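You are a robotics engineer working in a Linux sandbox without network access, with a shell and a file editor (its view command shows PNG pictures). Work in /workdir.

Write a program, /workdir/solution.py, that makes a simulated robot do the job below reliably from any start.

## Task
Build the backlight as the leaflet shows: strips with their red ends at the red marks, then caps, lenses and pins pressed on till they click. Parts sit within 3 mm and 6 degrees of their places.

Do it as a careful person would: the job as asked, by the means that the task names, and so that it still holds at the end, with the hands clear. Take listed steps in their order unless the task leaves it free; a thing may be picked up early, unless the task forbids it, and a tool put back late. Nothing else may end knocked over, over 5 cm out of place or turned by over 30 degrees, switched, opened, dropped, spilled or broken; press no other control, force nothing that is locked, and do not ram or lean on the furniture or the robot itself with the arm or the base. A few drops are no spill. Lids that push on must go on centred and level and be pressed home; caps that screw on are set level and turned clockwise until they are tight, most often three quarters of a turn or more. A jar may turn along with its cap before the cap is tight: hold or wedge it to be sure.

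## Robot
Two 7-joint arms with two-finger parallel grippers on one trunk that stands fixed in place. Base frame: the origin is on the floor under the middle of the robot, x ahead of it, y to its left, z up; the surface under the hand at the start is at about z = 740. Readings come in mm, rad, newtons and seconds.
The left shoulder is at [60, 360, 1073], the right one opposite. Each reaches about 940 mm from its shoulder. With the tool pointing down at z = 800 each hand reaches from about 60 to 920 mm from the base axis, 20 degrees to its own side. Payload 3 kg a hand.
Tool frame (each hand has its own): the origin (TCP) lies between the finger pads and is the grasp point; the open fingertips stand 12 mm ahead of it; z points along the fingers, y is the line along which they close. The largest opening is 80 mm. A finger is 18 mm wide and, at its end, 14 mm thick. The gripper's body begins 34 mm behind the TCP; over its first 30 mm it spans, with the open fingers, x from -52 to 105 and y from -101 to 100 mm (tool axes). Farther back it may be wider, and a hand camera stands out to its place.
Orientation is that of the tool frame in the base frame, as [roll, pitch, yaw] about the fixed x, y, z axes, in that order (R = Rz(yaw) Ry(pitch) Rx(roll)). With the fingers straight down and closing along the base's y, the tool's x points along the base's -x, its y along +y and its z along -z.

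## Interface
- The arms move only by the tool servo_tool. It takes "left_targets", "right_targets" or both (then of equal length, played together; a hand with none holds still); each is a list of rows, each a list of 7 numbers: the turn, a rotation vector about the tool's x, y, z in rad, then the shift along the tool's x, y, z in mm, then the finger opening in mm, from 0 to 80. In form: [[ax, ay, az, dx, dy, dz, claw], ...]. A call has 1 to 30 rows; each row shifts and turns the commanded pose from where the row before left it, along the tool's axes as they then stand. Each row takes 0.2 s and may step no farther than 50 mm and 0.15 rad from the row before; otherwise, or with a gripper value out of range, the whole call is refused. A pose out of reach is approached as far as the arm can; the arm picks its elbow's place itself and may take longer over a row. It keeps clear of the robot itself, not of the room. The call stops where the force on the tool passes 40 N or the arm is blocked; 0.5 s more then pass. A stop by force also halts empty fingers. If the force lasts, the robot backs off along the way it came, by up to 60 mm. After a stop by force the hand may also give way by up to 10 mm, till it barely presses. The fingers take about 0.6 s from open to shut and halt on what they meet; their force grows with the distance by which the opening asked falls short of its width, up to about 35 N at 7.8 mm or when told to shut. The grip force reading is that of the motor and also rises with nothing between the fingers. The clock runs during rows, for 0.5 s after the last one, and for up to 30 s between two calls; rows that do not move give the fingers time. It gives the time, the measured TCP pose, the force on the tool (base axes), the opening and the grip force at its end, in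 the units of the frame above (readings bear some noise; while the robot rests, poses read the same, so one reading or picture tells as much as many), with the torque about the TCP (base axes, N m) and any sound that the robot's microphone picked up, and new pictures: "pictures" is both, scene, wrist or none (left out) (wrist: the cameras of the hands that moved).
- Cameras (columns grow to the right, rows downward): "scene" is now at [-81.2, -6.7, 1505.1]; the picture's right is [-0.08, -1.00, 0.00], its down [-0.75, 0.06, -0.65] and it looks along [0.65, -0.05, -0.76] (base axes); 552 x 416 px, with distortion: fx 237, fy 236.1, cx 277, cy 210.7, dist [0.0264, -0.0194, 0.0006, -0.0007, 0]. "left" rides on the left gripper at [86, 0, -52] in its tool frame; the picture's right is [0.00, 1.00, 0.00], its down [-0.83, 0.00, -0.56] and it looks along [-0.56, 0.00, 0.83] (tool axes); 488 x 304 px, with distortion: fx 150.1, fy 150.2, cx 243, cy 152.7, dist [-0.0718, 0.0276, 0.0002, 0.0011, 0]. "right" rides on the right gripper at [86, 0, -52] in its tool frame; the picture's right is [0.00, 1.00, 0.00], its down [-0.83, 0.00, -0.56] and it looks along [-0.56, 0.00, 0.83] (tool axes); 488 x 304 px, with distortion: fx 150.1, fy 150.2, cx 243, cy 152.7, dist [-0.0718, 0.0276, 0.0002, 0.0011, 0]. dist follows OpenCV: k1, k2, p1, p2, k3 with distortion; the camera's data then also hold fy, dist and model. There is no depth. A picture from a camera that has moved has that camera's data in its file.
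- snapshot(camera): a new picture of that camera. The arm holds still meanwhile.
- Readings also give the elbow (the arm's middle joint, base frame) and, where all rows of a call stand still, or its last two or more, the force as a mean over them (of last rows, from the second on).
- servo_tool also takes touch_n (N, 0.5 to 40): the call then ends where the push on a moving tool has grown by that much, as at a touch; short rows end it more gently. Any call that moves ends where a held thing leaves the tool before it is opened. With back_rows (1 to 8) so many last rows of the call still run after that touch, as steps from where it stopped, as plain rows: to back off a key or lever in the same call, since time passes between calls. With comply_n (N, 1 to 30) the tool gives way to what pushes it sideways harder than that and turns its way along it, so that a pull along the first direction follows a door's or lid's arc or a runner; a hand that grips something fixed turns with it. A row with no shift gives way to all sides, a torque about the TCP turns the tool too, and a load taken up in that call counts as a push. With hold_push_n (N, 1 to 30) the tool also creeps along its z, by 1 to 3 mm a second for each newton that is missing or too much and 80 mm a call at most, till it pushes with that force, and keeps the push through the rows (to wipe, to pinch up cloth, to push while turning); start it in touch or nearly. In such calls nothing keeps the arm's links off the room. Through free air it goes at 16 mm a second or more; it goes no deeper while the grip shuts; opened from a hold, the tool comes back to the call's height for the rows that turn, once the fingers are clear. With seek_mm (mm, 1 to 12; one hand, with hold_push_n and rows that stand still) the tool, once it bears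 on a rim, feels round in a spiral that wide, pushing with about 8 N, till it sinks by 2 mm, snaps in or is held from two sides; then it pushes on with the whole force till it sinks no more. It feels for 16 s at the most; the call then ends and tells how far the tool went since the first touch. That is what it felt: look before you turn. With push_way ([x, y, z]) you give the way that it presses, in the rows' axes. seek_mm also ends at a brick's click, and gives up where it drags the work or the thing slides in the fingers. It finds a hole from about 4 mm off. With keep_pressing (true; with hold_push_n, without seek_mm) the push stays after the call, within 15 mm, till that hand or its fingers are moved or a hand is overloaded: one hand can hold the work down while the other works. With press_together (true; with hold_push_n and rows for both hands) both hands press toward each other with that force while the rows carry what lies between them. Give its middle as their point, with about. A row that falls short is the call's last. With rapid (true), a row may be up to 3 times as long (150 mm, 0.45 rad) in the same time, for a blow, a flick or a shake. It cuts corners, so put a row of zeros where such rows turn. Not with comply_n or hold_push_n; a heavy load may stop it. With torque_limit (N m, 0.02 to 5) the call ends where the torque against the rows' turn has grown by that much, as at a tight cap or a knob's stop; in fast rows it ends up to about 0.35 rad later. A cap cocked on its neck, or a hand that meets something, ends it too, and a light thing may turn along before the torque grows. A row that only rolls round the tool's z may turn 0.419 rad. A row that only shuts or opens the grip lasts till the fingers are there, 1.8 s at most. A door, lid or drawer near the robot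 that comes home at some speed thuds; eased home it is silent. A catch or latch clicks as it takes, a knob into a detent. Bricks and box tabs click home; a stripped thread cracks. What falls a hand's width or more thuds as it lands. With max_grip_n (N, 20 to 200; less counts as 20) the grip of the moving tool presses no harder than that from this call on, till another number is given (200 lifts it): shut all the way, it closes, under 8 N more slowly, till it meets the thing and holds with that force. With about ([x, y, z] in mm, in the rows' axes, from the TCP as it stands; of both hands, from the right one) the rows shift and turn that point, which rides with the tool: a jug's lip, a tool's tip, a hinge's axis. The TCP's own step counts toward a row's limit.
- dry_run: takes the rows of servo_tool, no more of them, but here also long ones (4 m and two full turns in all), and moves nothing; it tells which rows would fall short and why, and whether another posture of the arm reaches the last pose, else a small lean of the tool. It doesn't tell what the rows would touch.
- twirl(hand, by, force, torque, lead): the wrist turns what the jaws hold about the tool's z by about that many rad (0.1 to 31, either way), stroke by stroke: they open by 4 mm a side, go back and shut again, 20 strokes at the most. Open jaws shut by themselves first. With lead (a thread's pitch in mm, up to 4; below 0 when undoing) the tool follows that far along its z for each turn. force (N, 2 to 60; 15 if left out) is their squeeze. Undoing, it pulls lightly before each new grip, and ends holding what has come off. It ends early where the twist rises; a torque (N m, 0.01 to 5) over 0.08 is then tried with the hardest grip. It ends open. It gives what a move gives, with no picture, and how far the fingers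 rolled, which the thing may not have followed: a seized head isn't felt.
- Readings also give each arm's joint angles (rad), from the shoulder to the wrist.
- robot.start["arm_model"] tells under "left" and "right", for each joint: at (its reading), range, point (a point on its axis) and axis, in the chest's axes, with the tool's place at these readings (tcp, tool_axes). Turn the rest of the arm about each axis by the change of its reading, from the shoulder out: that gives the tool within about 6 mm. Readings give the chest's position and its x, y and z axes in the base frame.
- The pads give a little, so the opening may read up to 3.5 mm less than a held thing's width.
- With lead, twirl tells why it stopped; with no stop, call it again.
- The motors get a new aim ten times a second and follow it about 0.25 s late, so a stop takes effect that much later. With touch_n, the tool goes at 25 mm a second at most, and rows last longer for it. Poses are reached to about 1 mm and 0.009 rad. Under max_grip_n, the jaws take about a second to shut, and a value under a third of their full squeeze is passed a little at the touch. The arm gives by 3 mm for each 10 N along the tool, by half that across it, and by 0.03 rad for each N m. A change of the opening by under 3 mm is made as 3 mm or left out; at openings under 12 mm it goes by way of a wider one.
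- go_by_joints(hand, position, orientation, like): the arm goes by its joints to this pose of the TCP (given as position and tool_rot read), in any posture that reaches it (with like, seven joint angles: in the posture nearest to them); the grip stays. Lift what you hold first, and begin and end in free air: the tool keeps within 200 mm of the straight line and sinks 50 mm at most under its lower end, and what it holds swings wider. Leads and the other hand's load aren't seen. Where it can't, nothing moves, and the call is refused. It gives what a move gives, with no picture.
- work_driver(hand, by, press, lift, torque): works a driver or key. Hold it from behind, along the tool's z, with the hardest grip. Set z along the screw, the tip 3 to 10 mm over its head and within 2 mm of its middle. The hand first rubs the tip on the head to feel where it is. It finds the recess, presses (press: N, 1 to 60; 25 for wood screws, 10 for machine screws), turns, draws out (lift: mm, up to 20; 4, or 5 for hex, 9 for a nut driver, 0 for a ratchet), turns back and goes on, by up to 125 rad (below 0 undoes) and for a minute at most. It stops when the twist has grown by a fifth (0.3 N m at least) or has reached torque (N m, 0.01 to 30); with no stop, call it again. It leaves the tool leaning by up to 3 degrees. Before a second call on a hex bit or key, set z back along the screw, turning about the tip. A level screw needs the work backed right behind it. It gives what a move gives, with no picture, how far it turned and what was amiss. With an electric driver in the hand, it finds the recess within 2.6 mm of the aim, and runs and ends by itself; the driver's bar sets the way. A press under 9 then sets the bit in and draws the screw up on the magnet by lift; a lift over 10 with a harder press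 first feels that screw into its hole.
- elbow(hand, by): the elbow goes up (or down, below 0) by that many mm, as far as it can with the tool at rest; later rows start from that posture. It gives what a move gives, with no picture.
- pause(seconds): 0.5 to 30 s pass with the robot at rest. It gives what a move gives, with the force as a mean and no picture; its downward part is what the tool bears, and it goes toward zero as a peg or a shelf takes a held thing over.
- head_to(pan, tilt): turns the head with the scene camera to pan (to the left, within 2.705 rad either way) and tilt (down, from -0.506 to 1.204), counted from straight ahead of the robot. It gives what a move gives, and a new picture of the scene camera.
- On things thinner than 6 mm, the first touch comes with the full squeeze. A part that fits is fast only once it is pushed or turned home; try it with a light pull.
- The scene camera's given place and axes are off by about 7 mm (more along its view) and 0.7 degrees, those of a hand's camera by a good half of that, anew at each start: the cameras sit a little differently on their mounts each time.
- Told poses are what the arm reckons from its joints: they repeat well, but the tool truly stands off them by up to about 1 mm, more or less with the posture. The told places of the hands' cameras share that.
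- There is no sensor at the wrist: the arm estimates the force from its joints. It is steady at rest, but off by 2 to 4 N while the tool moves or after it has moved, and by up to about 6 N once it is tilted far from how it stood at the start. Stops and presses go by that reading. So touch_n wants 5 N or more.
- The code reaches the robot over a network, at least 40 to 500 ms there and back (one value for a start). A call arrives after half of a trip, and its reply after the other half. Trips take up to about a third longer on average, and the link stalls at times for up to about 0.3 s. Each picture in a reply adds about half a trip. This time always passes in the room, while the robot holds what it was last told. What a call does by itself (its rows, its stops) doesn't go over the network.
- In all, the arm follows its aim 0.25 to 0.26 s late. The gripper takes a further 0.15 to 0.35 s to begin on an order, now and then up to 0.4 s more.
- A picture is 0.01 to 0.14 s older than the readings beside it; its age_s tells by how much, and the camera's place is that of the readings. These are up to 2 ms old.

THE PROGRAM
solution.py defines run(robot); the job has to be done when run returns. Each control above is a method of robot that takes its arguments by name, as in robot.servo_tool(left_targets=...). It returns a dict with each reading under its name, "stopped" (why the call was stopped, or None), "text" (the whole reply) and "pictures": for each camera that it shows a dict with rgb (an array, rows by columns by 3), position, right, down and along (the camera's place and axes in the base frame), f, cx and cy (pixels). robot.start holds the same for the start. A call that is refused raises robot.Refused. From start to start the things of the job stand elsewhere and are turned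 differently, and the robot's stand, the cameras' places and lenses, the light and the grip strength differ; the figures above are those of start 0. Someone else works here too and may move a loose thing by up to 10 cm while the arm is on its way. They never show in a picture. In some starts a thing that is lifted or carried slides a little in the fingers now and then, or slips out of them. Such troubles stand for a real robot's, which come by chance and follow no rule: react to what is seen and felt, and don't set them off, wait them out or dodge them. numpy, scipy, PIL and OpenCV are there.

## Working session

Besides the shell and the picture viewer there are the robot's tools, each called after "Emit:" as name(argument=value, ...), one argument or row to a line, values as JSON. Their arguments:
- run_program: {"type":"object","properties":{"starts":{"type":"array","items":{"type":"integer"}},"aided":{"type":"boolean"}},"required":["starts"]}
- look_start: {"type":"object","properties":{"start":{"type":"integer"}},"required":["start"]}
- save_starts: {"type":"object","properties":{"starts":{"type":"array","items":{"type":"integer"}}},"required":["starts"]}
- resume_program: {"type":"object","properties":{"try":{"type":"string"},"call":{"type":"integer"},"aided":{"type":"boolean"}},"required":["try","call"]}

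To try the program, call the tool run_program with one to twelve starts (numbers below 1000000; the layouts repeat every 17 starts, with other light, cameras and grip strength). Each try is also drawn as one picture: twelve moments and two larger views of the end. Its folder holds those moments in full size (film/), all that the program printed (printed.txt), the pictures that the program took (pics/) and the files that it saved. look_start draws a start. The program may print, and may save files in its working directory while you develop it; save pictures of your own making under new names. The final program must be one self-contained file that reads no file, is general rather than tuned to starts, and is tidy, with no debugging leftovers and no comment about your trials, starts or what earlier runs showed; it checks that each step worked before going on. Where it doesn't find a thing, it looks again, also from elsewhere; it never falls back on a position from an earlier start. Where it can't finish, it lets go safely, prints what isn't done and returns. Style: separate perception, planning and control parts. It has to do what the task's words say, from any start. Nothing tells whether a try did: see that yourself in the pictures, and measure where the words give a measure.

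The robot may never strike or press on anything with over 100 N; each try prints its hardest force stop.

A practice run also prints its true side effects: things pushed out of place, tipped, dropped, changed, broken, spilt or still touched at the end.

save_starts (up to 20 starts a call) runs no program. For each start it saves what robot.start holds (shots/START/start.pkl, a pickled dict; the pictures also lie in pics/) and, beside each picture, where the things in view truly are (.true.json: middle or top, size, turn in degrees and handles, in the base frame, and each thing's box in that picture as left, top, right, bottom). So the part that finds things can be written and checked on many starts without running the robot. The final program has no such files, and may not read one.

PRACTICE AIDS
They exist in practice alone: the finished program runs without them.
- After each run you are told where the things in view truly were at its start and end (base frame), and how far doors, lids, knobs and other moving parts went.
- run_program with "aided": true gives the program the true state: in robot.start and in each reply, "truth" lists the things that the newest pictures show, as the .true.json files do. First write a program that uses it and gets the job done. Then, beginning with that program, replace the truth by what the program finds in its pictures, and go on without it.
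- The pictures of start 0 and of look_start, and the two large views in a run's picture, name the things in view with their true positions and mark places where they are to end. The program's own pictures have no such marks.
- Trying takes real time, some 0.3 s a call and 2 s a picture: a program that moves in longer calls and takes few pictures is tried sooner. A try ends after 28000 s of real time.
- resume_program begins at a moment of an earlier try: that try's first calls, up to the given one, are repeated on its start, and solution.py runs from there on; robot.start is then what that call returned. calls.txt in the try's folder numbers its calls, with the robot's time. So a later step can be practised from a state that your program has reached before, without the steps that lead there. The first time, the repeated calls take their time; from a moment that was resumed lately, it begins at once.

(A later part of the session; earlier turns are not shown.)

```bash
cd /workdir; cat src/e_job.py
```

```text
# =============================================================================
# The job
# =============================================================================

class Job:
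    """Works through the leaflet's steps; after a setback it takes stock and goes on."""

    STAGES = (None, CAP, LENS, PIN)
    PATIENCE = 11
    HOVER = 22.0
    CLOSE_LOOK = 125.0

    def __init__(self, robot):
        self.scene = Scene()
        self.arms = {side: Arm(robot, side) for side in ("left", "right")}
        self.surveys = 0
        self.attempts = []

    def build(self):
        if self.persevere(self.get_ready, lambda: all(arm.optics.calibrated for arm in self.arms.values())):
            all(self.finish_stage(kind) for kind in self.STAGES)

    def persevere(self, step, done, limit=PATIENCE):
        """Repeats a step until done() holds, taking stock after each setback; returns whether it came to hold."""
        setbacks, upset = 0, False
        for _ in range(3 * limit):
            if done() or setbacks > limit:
                break
            try:
                if upset:
                    self.take_stock()
                upset = False
                step()
            except TROUBLES as setback:
                print(f"Trying again: {setback}.")
                setbacks, upset = setbacks + 1, True
                self.get_clear()
        return done()

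    def finish_stage(self, kind):
        for _ in range(3):
            while self.scene.open_seats(kind):
                count = len(self.scene.open_seats(kind))
                if not self.persevere(lambda: self.advance(kind), lambda: len(self.scene.open_seats(kind)) < count):
                    return False
            if self.confirm(kind):
                return True
        return False

    def advance(self, kind):
        """One pick, unless a hand is loaded already, and one put."""
        if not any(arm.load for arm in self.arms.values()):
            if kind:
                self.fetch_part(kind)
            else:
                self.fetch_strip()
        for arm in self.arms.values():
            if arm.load and not arm.load.transfer.seating:
                self.set_down(arm)
            elif arm.load and arm.load.part:
                self.seat_part(arm)
            elif arm.load:
                self.lay_strip(arm)

    # Getting about

    def plan(self, without=None):
        return Planner(self.scene, self.arms, without)

    def way(self, arm, goal):
        """A route to the goal, with the other arm out of the way."""
        for other in self.arms.values():
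            if other is not arm:
                self.park(other)
        return self.route(arm, goal)

    def route(self, arm, goal):
        load = arm.load_points
        if arm.load and not arm.load.part:
            load = np.vstack([load, load + 15 * UP])
        route = goal and self.plan().route(arm.side, goal, load)
        if not route:
            raise Setback(f"the {arm.side} arm finds no way")
        return route

    def park(self, arm):
        parking = self.plan().parking(arm.side)
        if np.linalg.norm(arm.pose.position - parking.position) > 20:
            arm.travel(self.route(arm, parking))

    def look_at(self, arm, point, distance=CLOSE_LOOK, slant=0.0, yaws=Planner.YAWS):
        _, pose = self.plan().look(arm.side, point, distance, slant, yaws)
        return arm.look(self.way(arm, pose))

    def nearest_arm(self, point):
        plan = self.plan()
        return min(self.arms.values(), key=lambda arm: plan.look(arm.side, point, self.CLOSE_LOOK)[0]
                   + apart(point, arm.reach.shoulder) / 100)

    def get_clear(self):
        """Lifts the hands out of the work."""
        for arm in self.arms.values():
            with contextlib.suppress(Setback):
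                if arm.pose.position[2] < self.scene.table + 120:
                    arm.rise(45)
                    arm.move(arm.reach.within(arm.pose, 640), rest=1)

    def wind_up(self):
        """Lets go of what is still held, clears the hands and tells what isn't done."""
        for step in (self.let_go, self.park):
            for arm in self.arms.values():
                try:
                    step(arm)
                except TROUBLES as setback:
                    print(f"While clearing up: {setback}.")
                    self.get_clear()
        undone = [str(seat) for seat in self.scene.seats if not seat.filled]
        print("Not done: " + ", ".join(undone) if undone else "The backlight is built.")

    def let_go(self, arm):
        """Puts a load back where it came from."""
        if arm.load:
            transfer = arm.load.transfer
            arm.travel(self.way(arm, transfer.pick.raised(self.HOVER)))
            arm.lower(transfer.pick, beyond=1)
            arm.release(transfer.opening)

    # Taking stock

    def overlook(self, arm):
        return [arm.look(self.way(arm, pose), claw=None if arm.load else 30)
                for pose in self.plan().stations(arm.side, self.surveys)]

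    def take_stock(self):
        """Surveys the whole table, each time from other places; returns each arm's views."""
        views = {}
        for side, arm in self.arms.items():
            views[side] = self.overlook(arm)
            if not arm.optics.calibrated:
                balance_colours(views[side], self.scene.table)
        self.surveys += 1
        self.scene.survey(views["left"] + views["right"])
        if "chassis" not in self.scene.furniture:
            raise Setback("the chassis is not in sight")
        return views

    def get_ready(self):
        """Finds everything, feels for the table's height and calibrates the hand cameras on the chassis."""
        views = self.take_stock()
        self.feel_table(self.arms["right"])
        for side in ("right", "left"):
            arm = self.arms[side]
            views[side] += [arm.look(self.way(arm, pose), claw=50) for pose in self.plan().calibration_looks(side)]
            chassis = calibrate(views[side], Frame.level((*self.scene.chassis.origin[:2], self.scene.table),
                                                         self.scene.chassis.yaw))
            if chassis is None:
                raise Setback(f"the {side} camera's views of the chassis don't agree")
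        self.scene.survey(views["left"] + views["right"])

    def feel_table(self, arm):
        touch = self.plan().probe(arm.side)
        arm.travel(self.way(arm, touch and touch.raised(25)), claw=13)
        height = arm.lower(touch, beyond=15, pace=2)
        arm.rise(30)
        if abs(height) > 14:
            raise Setback("the table is not where it was expected")
        self.scene.table += height

    def track_chassis(self, view):
        """The chassis' frame, from a view that shows much of it."""
        chassis = self.scene.track_chassis(view, 18)
        if chassis is None:
            raise Setback("the chassis is not where it was")
        return chassis

    def hover(self, arm, pose):
        """Goes to a pose over the chassis; returns the view from there and the chassis' frame as this arm sees it."""
        view = arm.look(self.way(arm, pose))
        chassis = self.scene.track_chassis(view)
        if chassis is None:
            chassis = self.track_chassis(self.look_at(arm, self.scene.chassis.origin, 200))
            view = arm.look(self.way(arm, pose))
        return view, chassis

    def confirm(self, kind):
        """Looks over the seats of one kind; those that two views show to be empty count as open again."""
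        seats = [seat for seat in self.scene.seats if seat.kind is kind]
        unseen, suspects = list(seats), []

        def look():
            again = unseen[0] in suspects
            point = self.scene.chassis(unseen[0].point * (1 if again else (0.8, 0.5, 1)))
            view = self.look_at(self.nearest_arm(point), point, 160 if again else 200)
            self.track_chassis(view)
            for seat in [seat for seat in unseen if apart(self.scene.chassis(seat.point), view.camera.origin) < 170]:
                filled = self.scene.shows_filled(view, seat)
                if filled or filled is not None and seat in suspects:
                    seat.filled = bool(filled)
                    unseen.remove(seat)
                elif filled is not None:
                    suspects.append(seat)

        self.persevere(look, lambda: not unseen, 3)
        return all(seat.filled for seat in seats)

    def tried(self, point):
        return sum(apart(point, other) < 15 for other in self.attempts)

    # Strips

    def choose_strip(self):
        """The strip to take next, with the way to take it; what lies on top or over the chassis goes first."""
        def rank(strip):
            in_the_way = self.scene.over_chassis(strip(np.vstack(STRIP_PIECES))).any()
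            return (self.tried(strip.origin) + 3 * self.scene.buried(strip) - 2 * in_the_way,
                    apart(strip.origin, self.scene.chassis.origin))

        for strip in sorted(self.scene.strips, key=rank):
            transfer = self.plan(strip).strip_transfer(strip)
            if transfer:
                return strip, transfer
        raise Setback("no strip that can be taken is in sight")

    def fetch_strip(self):
        strip, transfer = self.choose_strip()
        self.attempts.append(strip.origin)
        arm = self.arms[transfer.side]
        view = arm.look(self.way(arm, transfer.pick.raised(30)), claw=transfer.opening)
        seen = fit_strip([view], strip, (3, 3, 1, 0.02, 0.01, 0.02))
        if seen is None:
            raise Setback("a strip is not where it was")
        transfer.pick = self.plan().laying(arm.side, transfer.hold, seen)
        arm.take(None, transfer)
        self.scene.forget(strip)

    def aim_strip(self, arm, view, place):
        """The pose that brings the strip in the hand, as a view shows it, to a place."""
        hold = strip_in_hand(view, arm.load.hold)
        if hold is None:
            self.let_go(arm)
            raise Setback("the strip has shifted in the hand")
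        arm.load.hold = hold
        return self.plan().laying(arm.side, hold, place)

    def lay_strip(self, arm):
        width = arm.load.transfer.width
        _, choice = self.plan().rib(arm.side, arm.load.hold, width)
        if choice is None:
            self.let_go(arm)
            raise Setback("no rib can be reached with the strip")
        seat, put = choice
        view, chassis = self.hover(arm, put.raised(50))
        view = arm.look([self.aim_strip(arm, view, chassis @ Frame(seat.point)).raised(20)])
        chassis = self.scene.track_chassis(view) or chassis
        put = self.aim_strip(arm, view, chassis @ Frame(seat.point))
        if arm.feel_in(put, ON_STUDS) is None:
            raise Setback("the strip did not go over its studs")
        arm.ease_off()
        arm.release(width + 6)
        view = self.look_at(arm, self.scene.chassis(seat.point), 170)
        seat.filled = True
        self.track_chassis(view)
        if not self.scene.shows_filled(view, seat):
            seat.filled = False
            raise Setback("the strip does not lie flat on its rib")

    # Caps, lenses and pins

    def choose_part(self, kind):
        """The most promising part; from afar a lens and a pin may be taken for each other."""
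        def doubt(part):
            return (self.tried(part.centre) + 1.5 * (part.kind is not kind) + 0.5 * (not part.upright)
                    + self.scene.over_chassis(part.centre) + 2 * (part.quality < 0.7))

        parts = [part for part in self.scene.parts if part.kind is kind
                 or CAP not in (kind, part.kind) and not self.tried(part.centre)]
        if not parts:
            raise Setback(f"no loose {kind.name} is in sight")
        return min(parts, key=lambda part: (doubt(part), apart(part.centre, self.scene.chassis.origin)))

    def examine(self, views, part):
        """Replaces a part in the scene by what these close views show."""
        self.scene.forget(part)
        ground = self.scene.ground()
        views = [view for view in views if view.overlooks(part, ground)] or views
        sightings = self.scene.identify(views, part, 6)
        best, latest = max(sighting.part.quality for sighting in sightings), sightings[-1].part.quality
        sightings = [sighting for sighting in sightings if sighting.part.quality > max(0.35, best / 2)]
        doubtful = len(sightings) < len(views) and best < 0.8 and not self.scene.over_chassis(part.centre)
        gone = (latest < 0.1 and views[-1].sees(part.centre + ring(6, 0, 6)).all()
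                and not self.scene.over_chassis(part.centre, 30))
        if not sightings or doubtful or gone:
            raise Setback(f"a {part.kind.name} is not where it was")
        part = self.scene.settle(sightings, ground)
        self.scene.parts.append(part)
        return part

    def inspect(self, arm, part):
        """Looks closely at a part and its neighbours; returns the part, or None if it is gone, and the views."""
        views = [self.look_at(arm, part.centre)]
        if self.scene.over_chassis(part.centre, 25):
            self.scene.track_chassis(views[0])
        self.scene.review(views[0], part.centre, 50)
        near = [other for other in self.scene.parts
                if (other.kind is CAP) == (part.kind is CAP) and apart(other.centre, part.centre) < 30]
        if not near:
            return None, views
        part = min(near, key=lambda other: apart(other.centre, part.centre))
        if not (part.upright or part.inverted) or self.scene.over_chassis(part.centre):
            yaws = part.yaw + (np.pi / 2 if part.kind is PIN else 0) + vec(0, -20, 20, 180, 160, 200) * DEG
            plan = self.plan()
            pose = (plan.look(arm.side, part.centre, 110, 30 * DEG, yaws)[1]
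                    or plan.look(arm.side, part.centre, 110, 30 * DEG)[1])
            if pose:
                views.append(arm.look(self.way(arm, pose)))
                part = self.examine(views, part)
        return part, views

    def fetch_part(self, kind):
        part = self.choose_part(kind)
        self.attempts.append(part.centre)
        part, views = self.inspect(self.nearest_arm(part.centre), part)
        for _ in range(3):
            if part is None or part.kind is not kind or self.press_home(part):
                return
            transfer = self.plan(part).part_transfer(part)
            if transfer is None:
                self.draw_out(part)
                return
            arm, planned = self.arms[transfer.side], part
            if views[0].optics is not arm.optics:
                views = [self.look_at(arm, part.centre)]
            hover = arm.look(self.way(arm, transfer.pick.raised(self.HOVER)), claw=transfer.opening)
            part = self.examine(views + [hover], part)
            if (part.kind is kind and np.linalg.norm(part.centre - planned.centre) < 2
                    and part.frame.axis @ planned.frame.axis > np.cos(8 * DEG)):
                break
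            views.append(hover)
        else:
            raise Setback(f"the views of a {kind.name} don't agree")
        transfer.pick = transfer.pick.moved(part.centre - planned.centre)
        arm.take(part, transfer)
        self.scene.forget(part)
        if self.scene.over_chassis(part.centre):
            self.lift_out(arm, self.scene.chassis_in(hover))
        self.attempts = [point for point in self.attempts if apart(point, part.centre) > 15]

    def lift_out(self, arm, chassis):
        """Lifts a part out of the chassis, which is light; puts it back if the chassis comes along."""
        part, transfer = arm.load.part, arm.load.transfer
        if part.kind is PIN and not self.scene.ground().clears(part.frame([SPIKE_TIP]), 1, 0):
            arm.move(arm.pose.moved(-4 * heading(part.yaw)), pace=4)
        now = self.scene.chassis_in(arm.look([arm.pose.raised(self.HOVER)]))
        if chassis and not (now and np.linalg.norm(now.origin - chassis.origin) < 5):
            arm.lower(transfer.pick)
            arm.release(transfer.opening)
            raise Setback(f"the chassis came along with a {part.kind.name}")

    def draw_out(self, part):
        """Moves a part that the fingers can't get round."""
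        drag = self.plan(part).drag(part, self.attempts)
        if drag is None:
            raise Setback(f"a {part.kind.name} can't be taken")
        arm = self.arms[drag.side]
        self.park(arm)
        arm.move(claw=drag.opening)
        arm.travel(self.way(arm, drag.start.raised(self.HOVER)))
        arm.drag(drag.start, drag.shift)
        part.centre = part.centre + 0.7 * drag.shift

    def press_home(self, part):
        """Presses a part that was left standing on its seat; returns whether it is home now."""
        seat = self.scene.seat_under(part)
        if seat is None:
            return False
        arm = self.nearest_arm(part.centre)
        put = self.plan(part).over_seat(arm.side, seat)
        _, chassis = self.hover(arm, put and put.raised(self.HOVER + 10))
        arm.clicked = False
        seat.filled = self.press_from_above(arm, part.kind, chassis(seat.point))
        if seat.filled:
            self.scene.forget(part)
        return seat.filled

    def seat_part(self, arm):
        part, grip, transfer = arm.load.part, arm.load.hold.origin, arm.load.transfer
        _, choice = self.plan().seat(arm.side, part.kind, grip, transfer.put_lean)
        if choice is None:
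            transfer.seating = False
            raise Setback(f"no seat can be reached with the {part.kind.name}")
        seat, put = choice
        transfer.seating = False
        place = self.scene.locate(*self.hover(arm, put.raised(self.HOVER)), seat)
        if place is None:
            raise Setback(f"the seat of the {seat} is covered")
        put = arm.feel_in(Pose.placing(grip, place, put.yaw, put.lean), ON_SEAT[part.kind])
        if put is None:
            raise Setback(f"the {part.kind.name} did not go onto its seat")
        arm.press(ON_SEAT[part.kind].push, put.raised(-0.8))
        arm.ease_off()
        centre = arm.tool(grip) - arm.height_over(put) * UP
        arm.release(transfer.width + 8)
        seat.filled = arm.clicked or self.press_from_above(arm, part.kind, centre)
        if not seat.filled:
            raise Setback(f"the {part.kind.name} did not click")

    def press_from_above(self, arm, kind, centre):
        """Presses a part home with the fingertips, which stay apart for a pin's spike; returns whether it is home."""
        home = self.plan().pressing(arm.side, centre + kind.half_height * UP)
        arm.travel([home.raised(self.HOVER)], claw=8.5 if kind is PIN else 0)
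        arm.lower(home)
        arm.press(45, home.raised(-3))
        all_the_way = arm.force[2] > 35 and abs(arm.height_over(home)) < 0.6
        arm.ease_off()
        arm.rise(30)
        if all_the_way and not arm.clicked:
            print(f"No click was heard, but the {kind.name} sits at its full depth.")
        return arm.clicked or all_the_way

    def set_down(self, arm):
        """Puts a part down in its new attitude, on a place that a look has shown to be free."""
        part, transfer = arm.load.part, arm.load.transfer
        _, choice = self.plan().place(arm.side, part, arm.load.hold, transfer.put_lean)
        if choice is None:
            self.let_go(arm)
            raise Setback(f"there is no place for the {part.kind.name}")
        place, put = choice
        view = self.look_at(arm, place)
        self.scene.review(view, place, 50)
        in_holder = place[2] > self.scene.table + 1
        seen = find_hole(view, place) if in_holder else place
        if seen is None or not (in_holder or is_table(view.colours(place + ring(15, 0))).mean() > 0.7):
            raise Setback(f"the place for the {part.kind.name} is not free")
        put = put.moved(seen - place)
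        arm.travel(self.way(arm, put.raised(self.HOVER)))
        if not in_holder:
            arm.lower(put, beyond=0.5)
        elif arm.feel_in(put, IN_HOLDER) is None:
            self.let_go(arm)
            raise Setback("the pin did not go into the holder")
        placed = Part.at(part.kind, arm.tool @ arm.load.hold)
        placed.centre = seen + placed.clearance * UP
        arm.release(transfer.width + 12)
        self.scene.parts.append(placed)
        self.scene.half_turned = placed if part.inverted and not placed.inverted else None


def run(robot):
    job = Job(robot)
    try:
        job.build()
    except Exception as error:
        print(f"Giving up: {error!r}.")
    job.wind_up()
```

View /workdir/v/a.png

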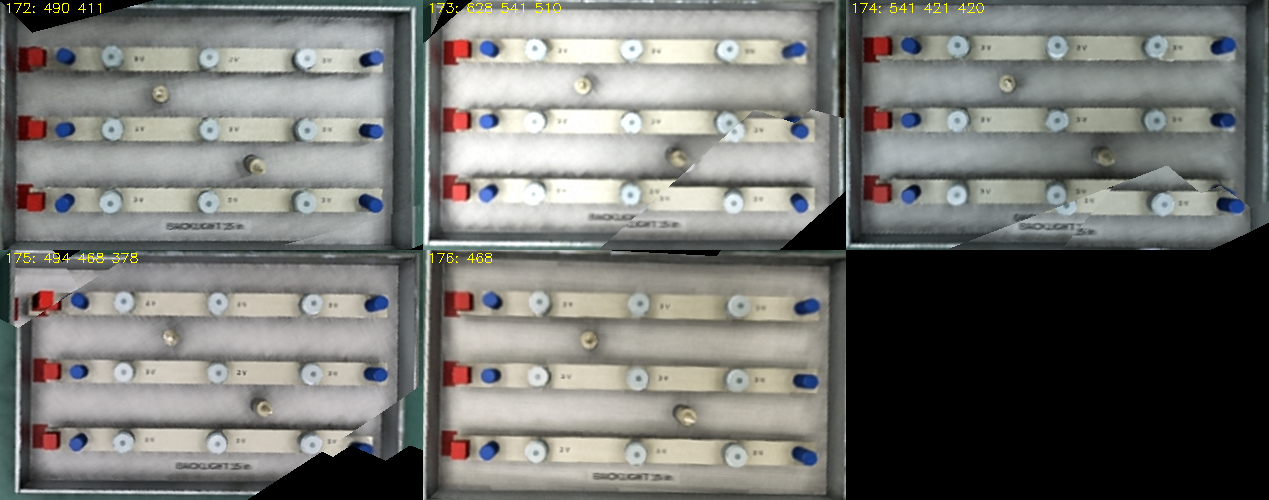

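```bash
cd /workdir; cat dev/mk.sh dev/xj.py; echo ------; cat dev/xs.py; echo -----; cat dev/final.py; echo ----; cat dev/lib.py; ls dev; ls runs | tail -30
```

```text
#!/bin/bash
# mk.sh [experiment files...] : builds solution.py with the harness
cd /workdir; cat src/*.py dev/harness.py "$@" > solution.py; python3 -m py_compile solution.py && echo built
_DETAIL=[]; _STATES={}; CAP_CLOCK=2400
_LAY={0:(563,-34),1:(501,-53),2:(694,-14),3:(607,89),4:(641,-55),5:(614,-8),6:(570,-6),7:(532,-157),8:(620,20),9:(608,-80),10:(654,39),11:(636,-151),12:(583,1),13:(619,-9),14:(694,-2),15:(612,7),16:(713,-3)}
class _Stop(BaseException): pass
def _f(p): return f'({p.position[0]:.0f},{p.position[1]:.0f},{p.position[2]:.1f} y{p.yaw/DEG:.0f} l{p.lean/DEG:.0f})'
def _p(p): return 'gone' if p is None else f'{p.kind.name}{p.centre.round(1)} t{p.tilt/DEG:.0f} y{wrap(p.yaw)/DEG:.0f} q{p.quality:.2f}'
def _wrap(cls,name,after=None,before=None):
    f=getattr(cls,name)
    def g(self,*a,**k):
        if before: before(self,*a,**k)
        r=f(self,*a,**k)
        if after: after(self,r,*a,**k)
        return r
    setattr(cls,name,g)
def _layout(rec):
    c=[t for t in rec.start.get('truth') or [] if 'chassis' in t['name']]
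    return min(_LAY,key=lambda s:apart(_LAY[s],c[0]['centre'])) if c else None
class _P(_pickle.Pickler):
    def persistent_id(s,o): return 'robot' if isinstance(o,Recorder) else o.name if isinstance(o,Kind) else None
def _dump(job):
    import io
    b=io.BytesIO(); keep=[a.reading for a in job.arms.values()]
    for a in job.arms.values(): a.reading={k:v for k,v in a.reading.items() if k not in('pictures','truth')}
    _P(b).dump(job)
    for a,r in zip(job.arms.values(),keep): a.reading=r
    return b.getvalue()
def _load(data,rec):
    import io
    class U(_pickle.Unpickler):
        def persistent_load(s,i): return rec if i=='robot' else {'cap':CAP,'lens':LENS,'pin':PIN}[i]
    return U(io.BytesIO(data)).load()
def instrument(rec,job):
    import builtins
    def log(*a):
        _DETAIL.append(f'[{rec.n}|{rec.last.get("clock")}] '+' '.join(map(str,a)))
    rec.say=log
    globals()['TROUBLES']=(Setback,)
    def loud(*a): builtins.print(f'[{rec.n}|{rec.last.get("clock"):.0f}]',*[str(x).replace('Trying again: ','')[:110] if 'Traceback' not in str(x) else x for x in a]); log('!!',*a)
    globals()['print']=loud
    def near(p):
        T=[t for t in rec.truth or [] if t['name'].split()[-1] in ('cap','lens','pin')]
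        if not T or p is None: return ''
        t=min(T,key=lambda t:np.linalg.norm(t['centre']-p.centre)); return f"T {t['name'].split()[-1]} d{(t['centre']-p.centre).round(1)} t{t['tilt']} y{t['yaw']}"
    def surveyed(s,r,views):
        log('SURVEY',round(s.table,1),{n[:3]:(*f.origin[:2].round().astype(int).tolist(),round(f.yaw/DEG)) for n,f in s.furniture.items()},'strips',len(s.strips),{k.name:len(s.loose(k)) for k in (CAP,LENS,PIN)},*[_p(p) for p in s.parts if s.over_chassis(p.centre) or p.quality<0.7])
    def check(s,*a,**k):
        if rec.last.get('clock',0)>rec.cap: raise _Stop()
    rec.cap=rec.last.get('clock',0)+CAP_CLOCK
    _wrap(Job,'advance',before=lambda s,k: (_STATES.__setitem__(rec.n,_dump(s)),log('ADVANCE',k and k.name),check(s)))
    _wrap(Job,'take_stock',before=check)
    _wrap(Scene,'survey',surveyed)
    _wrap(Scene,'track_chassis',lambda s,r,*v: log('  chassis',r and (r.origin.round(1),round(r.yaw/DEG,2))))
    _wrap(Scene,'shows_filled',lambda s,r,v,seat: r or log('  filled?',seat,r))
    _wrap(Job,'inspect',lambda s,r,arm,part: log('INSPECT',arm.side,_p(r[0]),near(r[0] or part)))
    _wrap(Job,'examine',lambda s,r,views,part: log('  examine',len(views),_p(r),'q',rec.q,near(r)))
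    _wrap(Scene,'identify',lambda s,r,*a: setattr(rec,'q',[round(float(x.part.quality),2) for x in r]))
    sih=strip_in_hand
    def sih2(view,hold):
        r=sih(view,hold); log('  in hand',r and ((hold.inverse()@r).origin.round(1),(Rotation.from_matrix((hold.inverse()@r).axes).as_rotvec()/DEG).round(1))); return r
    globals()['strip_in_hand']=sih2
    def lowered(s,r,goal,beyond=0,**k):
        log('  lower',s.side,_f(goal),'over',round(r,1),'xy',(s.tool.origin-goal.position)[:2].round(1),'yaw',round((Pose.near(s.tool,goal.yaw).yaw-goal.yaw)/DEG,2),'F',s.force,'touch' if s.reading['stopped'] else '','CLICK'*s.clicked); s.goal=goal
    _wrap(Arm,'lower',lowered)
    _wrap(Arm,'take',lambda s,r,part,tr: log('  grip',s.opening,(s.load.hold if part else s.load.hold.inverse()).origin.round(1),'seating' if tr.seating else f'put lean {tr.put_lean/DEG:.0f}'))
    st=lambda s: f'F{s.force} over {s.height_over(s.goal):.1f} xy {(s.tool.origin-s.goal.position)[:2].round(1)}'
    mv=Arm.move
    def move(s,*a,**k):
        r=mv(s,*a,**k)
        if getattr(s,'trace',None) is not None: s.trace.append(f"{s.force[2]:.0f}/{np.hypot(*s.force[:2]):.0f}@{s.height_over(s.goal):.1f}"+'!'*s.clicked+'#'*bool(r))
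        return r
    Arm.move=move
    def pressed(s,r,f,floor):
        if s.trace: log('  PRESS',f,*s.trace,'xy',(s.tool.origin-s.goal.position)[:2].round(1),'op',s.opening)
        s.trace=None
    _wrap(Arm,'press',pressed,lambda s,*a: setattr(s,'trace',[]))
    _wrap(Arm,'drag',lambda s,r,a,b: log('  DRAG',_f(a),b.round(),s.claw))
    _wrap(Job,'lift_out',lambda s,r,arm,ch: log('  LIFTED OUT',bool(ch)))
    _wrap(Job,'press_home',lambda s,r,p: r and log('PRESSED HOME'))
    _wrap(Job,'press_from_above',before=lambda s,*a: log('  FROM ABOVE'))
    _wrap(Job,'seat_part',lambda s,r,arm: log('SEATED',sum(x.filled for x in s.scene.seats)))
    _wrap(Job,'set_down',lambda s,r,arm: log('SET DOWN'))
    _wrap(Job,'lay_strip',lambda s,r,arm: log('LAID'))
def _resumed(rec):
    """the state saved at the moment that a resumed try begins with"""
    import glob
    if rec.start.get('clock',0)<1: return None
    run,call=open('/workdir/dev/resume.txt').read().split()
    job=_load(_pickle.load(open(glob.glob(f'/workdir/runs/{run}/states.pkl')[0],'rb'))[int(call)],rec); rec.n=int(call)
    for a in job.arms.values(): a.reading=rec.start
    vars(job.scene).setdefault('half_turned',None)
    return job
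def scenario(rec,job): job.build()
def experiment(rec):
    rec.verbose=False
    job=_resumed(rec) or Job(rec); instrument(rec,job)
    try:
        try: scenario(rec,job)
        finally: job.wind_up()
    except _Stop: print('clock cap')
    except Exception: _DETAIL.append(_tb.format_exc()); print('Traceback',_tb.format_exc()[-260:])
    open('detail.txt','w').write('\n'.join(_DETAIL)+'\n'); _pickle.dump(_STATES,open('states.pkl','wb'))
------

def scenario(rec,job):
    for a in job.arms.values(): a.load=None; a._start_afresh(); a.claw=a.opening
    for s in job.scene.seats:
        if s.kind is CAP: s.filled=str(s)!='cap at (135, -60)'
    job.scene.parts=[]
    Job.wind_up=lambda s: None
    job.take_stock()
    print([p.centre[:2].round().tolist() for p in job.scene.loose(LENS)])
    Job.choose_part=lambda s,kind: max((p for p in s.scene.loose(LENS) if p.centre[1]>0),key=lambda p:apart(p.centre,job.arms['left'].reach.shoulder)+500*(p.centre[1]<-1))
    for n in (8,7):
        print('seated',job.persevere(lambda: job.advance(LENS), lambda: len(job.scene.open_seats(LENS))<=n,3))
-----
"""rebuilds views and the calibration of a run of the final program from its pictures"""
import sys; sys.path.insert(0,'/workdir/dev')
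from lib import *
import os
CAMF=Frame(CAMERA,np.array([[0,1,0],[-np.cos(34*DEG),0,-np.sin(34*DEG)],[-np.sin(34*DEG),0,np.cos(34*DEG)]]).T)
class Try:
    def __init__(s,run,table=740.8):
        s.run=run; s.files={int(os.path.basename(f).split('_')[0]):f for f in glob.glob(f'/workdir/runs/{run}/pics/*.png') if not os.path.basename(f).startswith('000')}
        s.nums=sorted(s.files); c=f'/tmp/fin_{run}.pkl'
        if os.path.exists(c): s.optics,s.scene=pickle.load(open(c,'rb')); return
        s.optics={h:Optics() for h in ('left','right')}
        V={h:[s.view(n,30) for n in s.nums[:8] if s.side(n)==h] for h in s.optics}
        for h in V: balance_colours(V[h],740)
        sc=s.scene=Scene(); sc.survey(V['left']+V['right']); sc.table=table
        for h in V:
            V[h]+=[s.view(n,50) for n in s.nums[8:18] if s.side(n)==h]
            calibrate(V[h],Frame.level((*sc.chassis.origin[:2],table),sc.chassis.yaw))
        sc.survey(V['left']+V['right']); pickle.dump((s.optics,sc),open(c,'wb'))
    def side(s,n): return s.files[n][:-4].split('_')[-1]
    def view(s,n,opening=30):
        f=s.files[n]; p=json.load(open(f[:-3]+'json')); p['rgb']=cv2.imread(f)[...,::-1]
        v=View(p,s.optics[s.side(n)],Frame(),opening); v.tool=v.told@CAMF.inverse(); return v
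    def after(s,n,k=8): return [s.view(m) for m in [m for m in s.nums if m>=n][:k]]
def ff(f): 
    return None if f is None else f'{f.origin.round(1)} rpy{Rotation.from_matrix(f.axes).as_euler("xyz",degrees=True).round(1)}'
----
import glob,pickle,json,sys,time
_src=''.join(open(f).read() for f in sorted(glob.glob('/workdir/src/*.py')))
open('/tmp/_all.py','w').write(_src)
sys.path.insert(0,'/tmp')
from _all import *
import _all; sys.modules['solmod']=_all
np.set_printoptions(precision=2, suppress=True, linewidth=170)
def mkview(r,h,optics): return View(r['pictures'][h],optics,Frame(r[h+'_position'],Rotation.from_euler('xyz',r[h+'_tool_rot']).as_matrix()),r[h+'_opening'])
def truth(s):
    things={}
    for c in ('scene','left','right'):
        for t in json.load(open(f'/workdir/shots/{s}/pics/000_{c}.true.json'))['things']: things[(t['name'],tuple(t['centre']))]=t
    return list(things.values())
def draw(view,items,k=3,crop=None):
    im=cv2.resize(view.rgb.clip(0,255).astype(np.uint8),None,fx=k,fy=k,interpolation=cv2.INTER_CUBIC)
    for j,(frame,of) in enumerate(items):
        o=of(frame.inverse()(view.camera.origin)); P=frame(o.points)
        if not len(P): continue
        vis,found,n,off=view.find_edges(P,o,frame.axes,2); px=view.project(P)
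        for p,a,b,d in zip(px,vis,found,off):
            if a: cv2.circle(im,tuple(((p+.5)*k*16).astype(int).tolist()),16,(0,255,0) if b and abs(d)<.7 else (255,0,255),-1,cv2.LINE_AA,4)
    if crop is not None:
        c=view.project(crop[0]); r=crop[1]
        im=cv2.getRectSubPix(im,(int(2*r*k),int(2*r*k)),tuple(((c+.5)*k).tolist()))
    return im
def sheet(ims,cols,path='/workdir/v/a.png'):
    H=max(i.shape[0] for i in ims);W=max(i.shape[1] for i in ims)
    ims=[cv2.copyMakeBorder(i,0,H-i.shape[0],0,W-i.shape[1],0) for i in ims]
    while len(ims)%cols: ims.append(ims[0]*0)
    cv2.imwrite(path,np.vstack([np.hstack(ims[i:i+cols]) for i in range(0,len(ims),cols)])[...,::-1])
def loadlog(run):
    L=pickle.load(open(glob.glob(f'/workdir/runs/{run}*/log.pkl')[0],'rb'))
    for n,k,q in L:
        for p in q['pictures'].values():
            if isinstance(p['rgb'],bytes): p['rgb']=cv2.imdecode(np.frombuffer(p['rgb'],np.uint8),1)
    return L

def views(L,optics):
    out={}; last=None
    for i,(n,k,q) in enumerate(L):
        if 'clock' in q: last=q
        for h in ('left','right'):
            if h in q['pictures']: out[i,h]=mkview({**last,'pictures':q['pictures']},h,optics[h])
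    return out
from scipy.optimize import least_squares
def dims(V,model,par,sig={},reaches=(3,2,1.5,1.5)):
    """model(p,view)->[(frame,outline)] with a point count that is stable under small changes"""
    names=list(par); x=np.array([par[n] for n in names],float); x0=x.copy(); S=np.array([sig.get(n,3.) for n in names])
    for reach in reaches:
        J=[];M=[];G=[]
        for v in V:
            items=model(dict(zip(names,x)),v); alts=[model(dict(zip(names,x+1e-4*e)),v) for e in np.eye(len(x))]
            for j,(f,o) in enumerate(items):
                if not len(o.points) or any(len(a[j][1].points)!=len(o.points) for a in alts): continue
                P=f(o.points); vis,found,n,off=v.find_edges(P,o,f.axes,reach); b=v.project(P)
                J.append(np.array([((v.project(a[j][0](a[j][1].points))-b)*n).sum(1)*1e4 for a in alts]).T[found]); M.append(off[found])
        J=np.vstack(J);M=np.concatenate(M); d=np.zeros(len(x))
        for sc in (1.5,.8,.4,.4):
            w=1/(1+((M-J@d)/sc)**2)/.25; H=(J.T*w)@J+np.diag(1/S**2); d=np.linalg.solve(H,(J.T*w)@M-(x-x0)/S**2)
        x=x+d
    sd=np.sqrt(np.diag(np.linalg.inv(H)))
    print(' '.join(f'{n}={a:.2f}±{b:.2f}' for n,a,b in zip(names,x,sd)),'n',len(M),'med',np.median(abs(M-J@d)).round(2))
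    return dict(zip(names,x))

def recal(run):
    """optics, scene after the calibration of a run of the whole job"""
    import os
    c=f'/tmp/cal_{run}.pkl'
    L=loadlog(run)
    if os.path.exists(c): return (L,*pickle.load(open(c,'rb')))
    import re
    D=open(f'/workdir/runs/{run}/detail.txt').read()
    m=re.findall(r'\[(\d+)\|[\d.]+\] SURVEY table ([\d.]+)',D); n,table=int(m[1][0]),float(m[1][1])
    O={h:Optics() for h in ('left','right')}; V=views(L[:n+1],O); V={k:v for k,v in V.items() if k[0]>0}
    by={h:[v for (i,s),v in V.items() if s==h] for h in O}
    for h in O: balance_colours(by[h][:4],740)
    sc=Scene(); sc.furniture=find_furniture(by['left'][:4]+by['right'][:4],740); sc.table=table
    for h in O: calibrate(by[h],Frame.level((*sc.chassis.origin[:2],table),sc.chassis.yaw))
    sc.survey(by['left']+by['right'])
    pickle.dump((O,sc),open(c,'wb')); return L,O,sc

def state(run,n):
    """the job as it stood at the last ADVANCE up to call n"""
    import io
    S=pickle.load(open(f'/workdir/runs/{run}/states.pkl','rb')); k=max(x for x in S if x<=n)
    class U(pickle.Unpickler):
        def persistent_load(s,i): return None if i=='robot' else {'cap':CAP,'lens':LENS,'pin':PIN}[i]
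    return U(io.BytesIO(S[k])).load()
def rawlog(run): return pickle.load(open(f'/workdir/runs/{run}/log.pkl','rb'))
def viewat(L,i,job):
    q=dict(L[i][2]); last=next(x[2] for x in L[i::-1] if 'clock' in x[2])
    h=next(h for h in ('left','right') if h in q['pictures']); p=dict(q['pictures'][h]); p['rgb']=cv2.imdecode(np.frombuffer(p['rgb'],np.uint8),1) if isinstance(p['rgb'],bytes) else p['rgb']
    return mkview({**last,'pictures':{h:p}},h,job.arms[h].optics)
def crop(view,point,r,k,marks=()):
    im=cv2.resize((view.rgb*view.optics.gain).clip(0,255).astype(np.uint8),None,fx=k,fy=k,interpolation=cv2.INTER_CUBIC)
    for P in marks:
        for p in view.project(np.reshape(P,(-1,3))): cv2.circle(im,tuple(((p+.5)*k*16).astype(int).tolist()),14,(255,0,255),-1,cv2.LINE_AA,4)
    return cv2.getRectSubPix(im,(int(2*r*k),int(2*r*k)),tuple(((view.project(point)+.5)*k).tolist()))

def path(L,i,side):
    q=L[i-1][2]; f=Frame(q[side+'_position'],Rotation.from_euler('xyz',q[side+'_tool_rot']).as_matrix())
    for r in L[i][1][side+'_targets']:
        f=f@Frame(r[3:6],Rotation.from_rotvec(r[:3]).as_matrix()); p=Pose.near(f,0); print(p.position,round(p.yaw/DEG),round(p.lean/DEG),r[6])
base0.py
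c1.py
cal5L.pkl
close.py
cover.py
cover2.py
cover3.py
data.py
e1.py
e2.py
e3.py
ed.py
edge.py
endview.py
facing.py
final.py
gal.py
gripstat.py
hard.pkl
harness.py
lay.py
lensstat.py
lensxy.py
lib.py
m1.py
m2.py
m3.py
m4.py
m5.py
m6.py
m7.py
mk.sh
mont.py
moved.py
pics.py
plans.py
q.py
resume.txt
seats.py
show.sh
snaps.py
stripdrift.py
t1.py
t2.py
t3.py
t4.py
t5.py
t6.py
t7.py
t8.py
t9.py
vis0.py
x0.py
x1.py
x2.py
x3.py
xd.py
xj.py
xp.py
xq.py
xs.py
028_start78
029_start153
029_start154
029_start155
029_start156
029_start157
029_start158
029_start159
029_start160
029_start161
029_start162
029_start163
029_start164
030_start155
031_start155
032_start155
033_start155
034_start155
035_start165
035_start166
035_start167
035_start168
035_start169
035_start170
035_start171
035_start172
035_start173
035_start174
035_start175
035_start176
```

```bash
cd /workdir; cat dev/harness.py; cat dev/show.sh; cat dev/ed.py; cat dev/pics.py; nproc; free -g; df -h /workdir | tail -1; cat runs/035_start171/printed.txt; cat runs/035_start170/printed.txt
```

```text
# ---- development harness (not part of the final program) ----
import pickle as _pickle, traceback as _tb, time as _time, os as _os
np.set_printoptions(precision=2, suppress=True, linewidth=170)
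import sys as _sys, types as _types
def _expose():
    m=_types.ModuleType('solmod'); _sys.modules['solmod']=m
    for k,v in list(globals().items()):
        if isinstance(v,type) and v.__module__ in (__name__,'solmod') or isinstance(v,_types.FunctionType) and v.__module__==__name__:
            v.__module__='solmod'; setattr(m,k,v)
class Recorder:
    def __init__(s, robot, verbose=True):
        s._r=robot; s.start={'arm_model':_pickle.load(open('/workdir/shots/0/start.pkl','rb'))['arm_model'],**robot.start}; s.Refused=robot.Refused; s.log=[]; s.n=0; s.verbose=verbose; s.truth=robot.start.get('truth'); s.t0=_time.time(); s.last=robot.start
        s._keep('start',{},robot.start)
    def _keep(s,name,k,r):
        q={a:b for a,b in r.items() if a!='pictures'}
        q['pictures']={c:{**p,'rgb':cv2.imencode('.png',np.asarray(p['rgb']))[1].tobytes()} for c,p in (r.get('pictures') or {}).items()}
        s.log.append((name,k,q))
    def __getattr__(s,name):
        f=getattr(s._r,name)
        def call(**k):
            r=f(**k); s.n+=1; s._keep(name,k,r)
            if r.get('truth'): s.truth=r['truth']
            if 'clock' in r: s.last=r
            extra=[l for l in r['text'].split('\n') if l and not l.startswith(('left_','right_','chest','head','clock','picture','stops so far','left joints allow','right joints allow'))]
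            if s.verbose or [l for l in extra if 'changed by as much' not in l and l!='heard: snap']:
                hs=[h for h in ('left','right') if h+'_targets' in k or k.get('hand')==h]
                o={a:b for a,b in k.items() if not a.endswith('_targets')}
                (s.__dict__.get('say') or print)(f'      >',name if name!='servo_tool' else '',*[f"{h[0].upper()}{len(k.get(h+'_targets',[]))} {r[h+'_position']} F{r[h+'_contact_force']} op{r[h+'_opening']}/{r[h+'_grasp_force']}" for h in hs if h+'_position' in r],o or '',' | '.join(extra).replace('the force on the tool changed by as much as was asked; the commanded pose now lies on the row\'s line, as far along as the tool got','TOUCH'))
            return r
        return call
    def save(s):
        _pickle.dump(s.log,open('log.pkl','wb'))
        print('wall',round(_time.time()-s.t0),'calls',s.n)
def run(robot):
    _expose(); rec=Recorder(robot)
    try: experiment(rec)
    except Exception: print(_tb.format_exc())
    finally: rec.save()
#!/bin/bash
# show.sh run from to [all]
awk -F'[][|]' -v a=$2 -v b=$3 '$2>=a && $2<=b' /workdir/runs/$1/detail.txt | sed 's/stops so far: [0-9]*, the hardest at [0-9]* N//; s/array//g; s/  */ /g' | if [ -z "$4" ]; then grep -v '^\[[0-9|.]*\] >'; else cat; fi | cut -c1-${W:-170}
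def _p(p): return '/workdir/'+(p if '/' in p else 'src/'+p)
def sub(p,a,b,n=1):
    p=_p(p); s=open(p).read(); assert s.count(a)==n,(p,a,s.count(a)); open(p,'w').write(s.replace(a,b))
def between(p,a,b,new):
    p=_p(p); s=open(p).read(); i=s.index(a); j=s.index(b,i) if b else len(s); open(p,'w').write(s[:i]+new+s[j:])
"""pics.py run n n n ... [k=scale] : the program's own pictures by number"""
import sys; sys.path.insert(0,'/workdir/dev')
from lib import *
run=sys.argv[1]; ims=[]; k=1; cols=3
for a in sys.argv[2:]:
    if a.startswith('k='): k=float(a[2:]); continue
    if a.startswith('c='): cols=int(a[2:]); continue
    f=glob.glob(f'/workdir/runs/{run}/pics/{int(a):03d}_*.png')[0]; im=cv2.resize(cv2.imread(f)[...,::-1],None,fx=k,fy=k,interpolation=cv2.INTER_CUBIC); j=json.load(open(f[:-3]+'json'))
    cv2.putText(im,f.split('/')[-1][:-4]+' '+str(np.round(j['position']).astype(int)),(4,14),0,.5,(255,255,0),1); ims.append(im)
sheet(ims,cols)
2
               total        used        free      shared  buff/cache   available
Mem:               3           0           3           0           0           3
Swap:              0           0           0
/dev/vda        252G  6.5G   75G   8% /
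Trying again: the right hand lost its load.
Trying again: the strip has shifted in the hand.
Trying again: a strip is not where it was.
Trying again: the fingers did not find what was seen.
Trying again: no strip that can be taken is in sight.
Trying again: no strip that can be taken is in sight.
Trying again: no strip that can be taken is in sight.
Trying again: a strip is not where it was.
Trying again: a strip is not where it was.
Trying again: the strip did not go over its studs.
Trying again: the strip did not go over its studs.
Trying again: no strip that can be taken is in sight.
Trying again: no strip that can be taken is in sight.
Trying again: no strip that can be taken is in sight.
Trying again: no strip that can be taken is in sight.
Trying again: no strip that can be taken is in sight.
Not done: strip at (0, -60), cap at (-118, -60), cap at (135, -60), cap at (-118, 0), cap at (135, 0), cap at (-118, 60), cap at (135, 60), lens at (-80, -60), lens at (0, -60), lens at (80, -60), lens at (-80, 0), lens at (0, 0), lens at (80, 0), lens at (-80, 60), lens at (0, 60), lens at (80, 60), pin at (-40, 30), pin at (40, -30)
Trying again: the right hand lost its load.
Not done: strip at (0, 0)
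```

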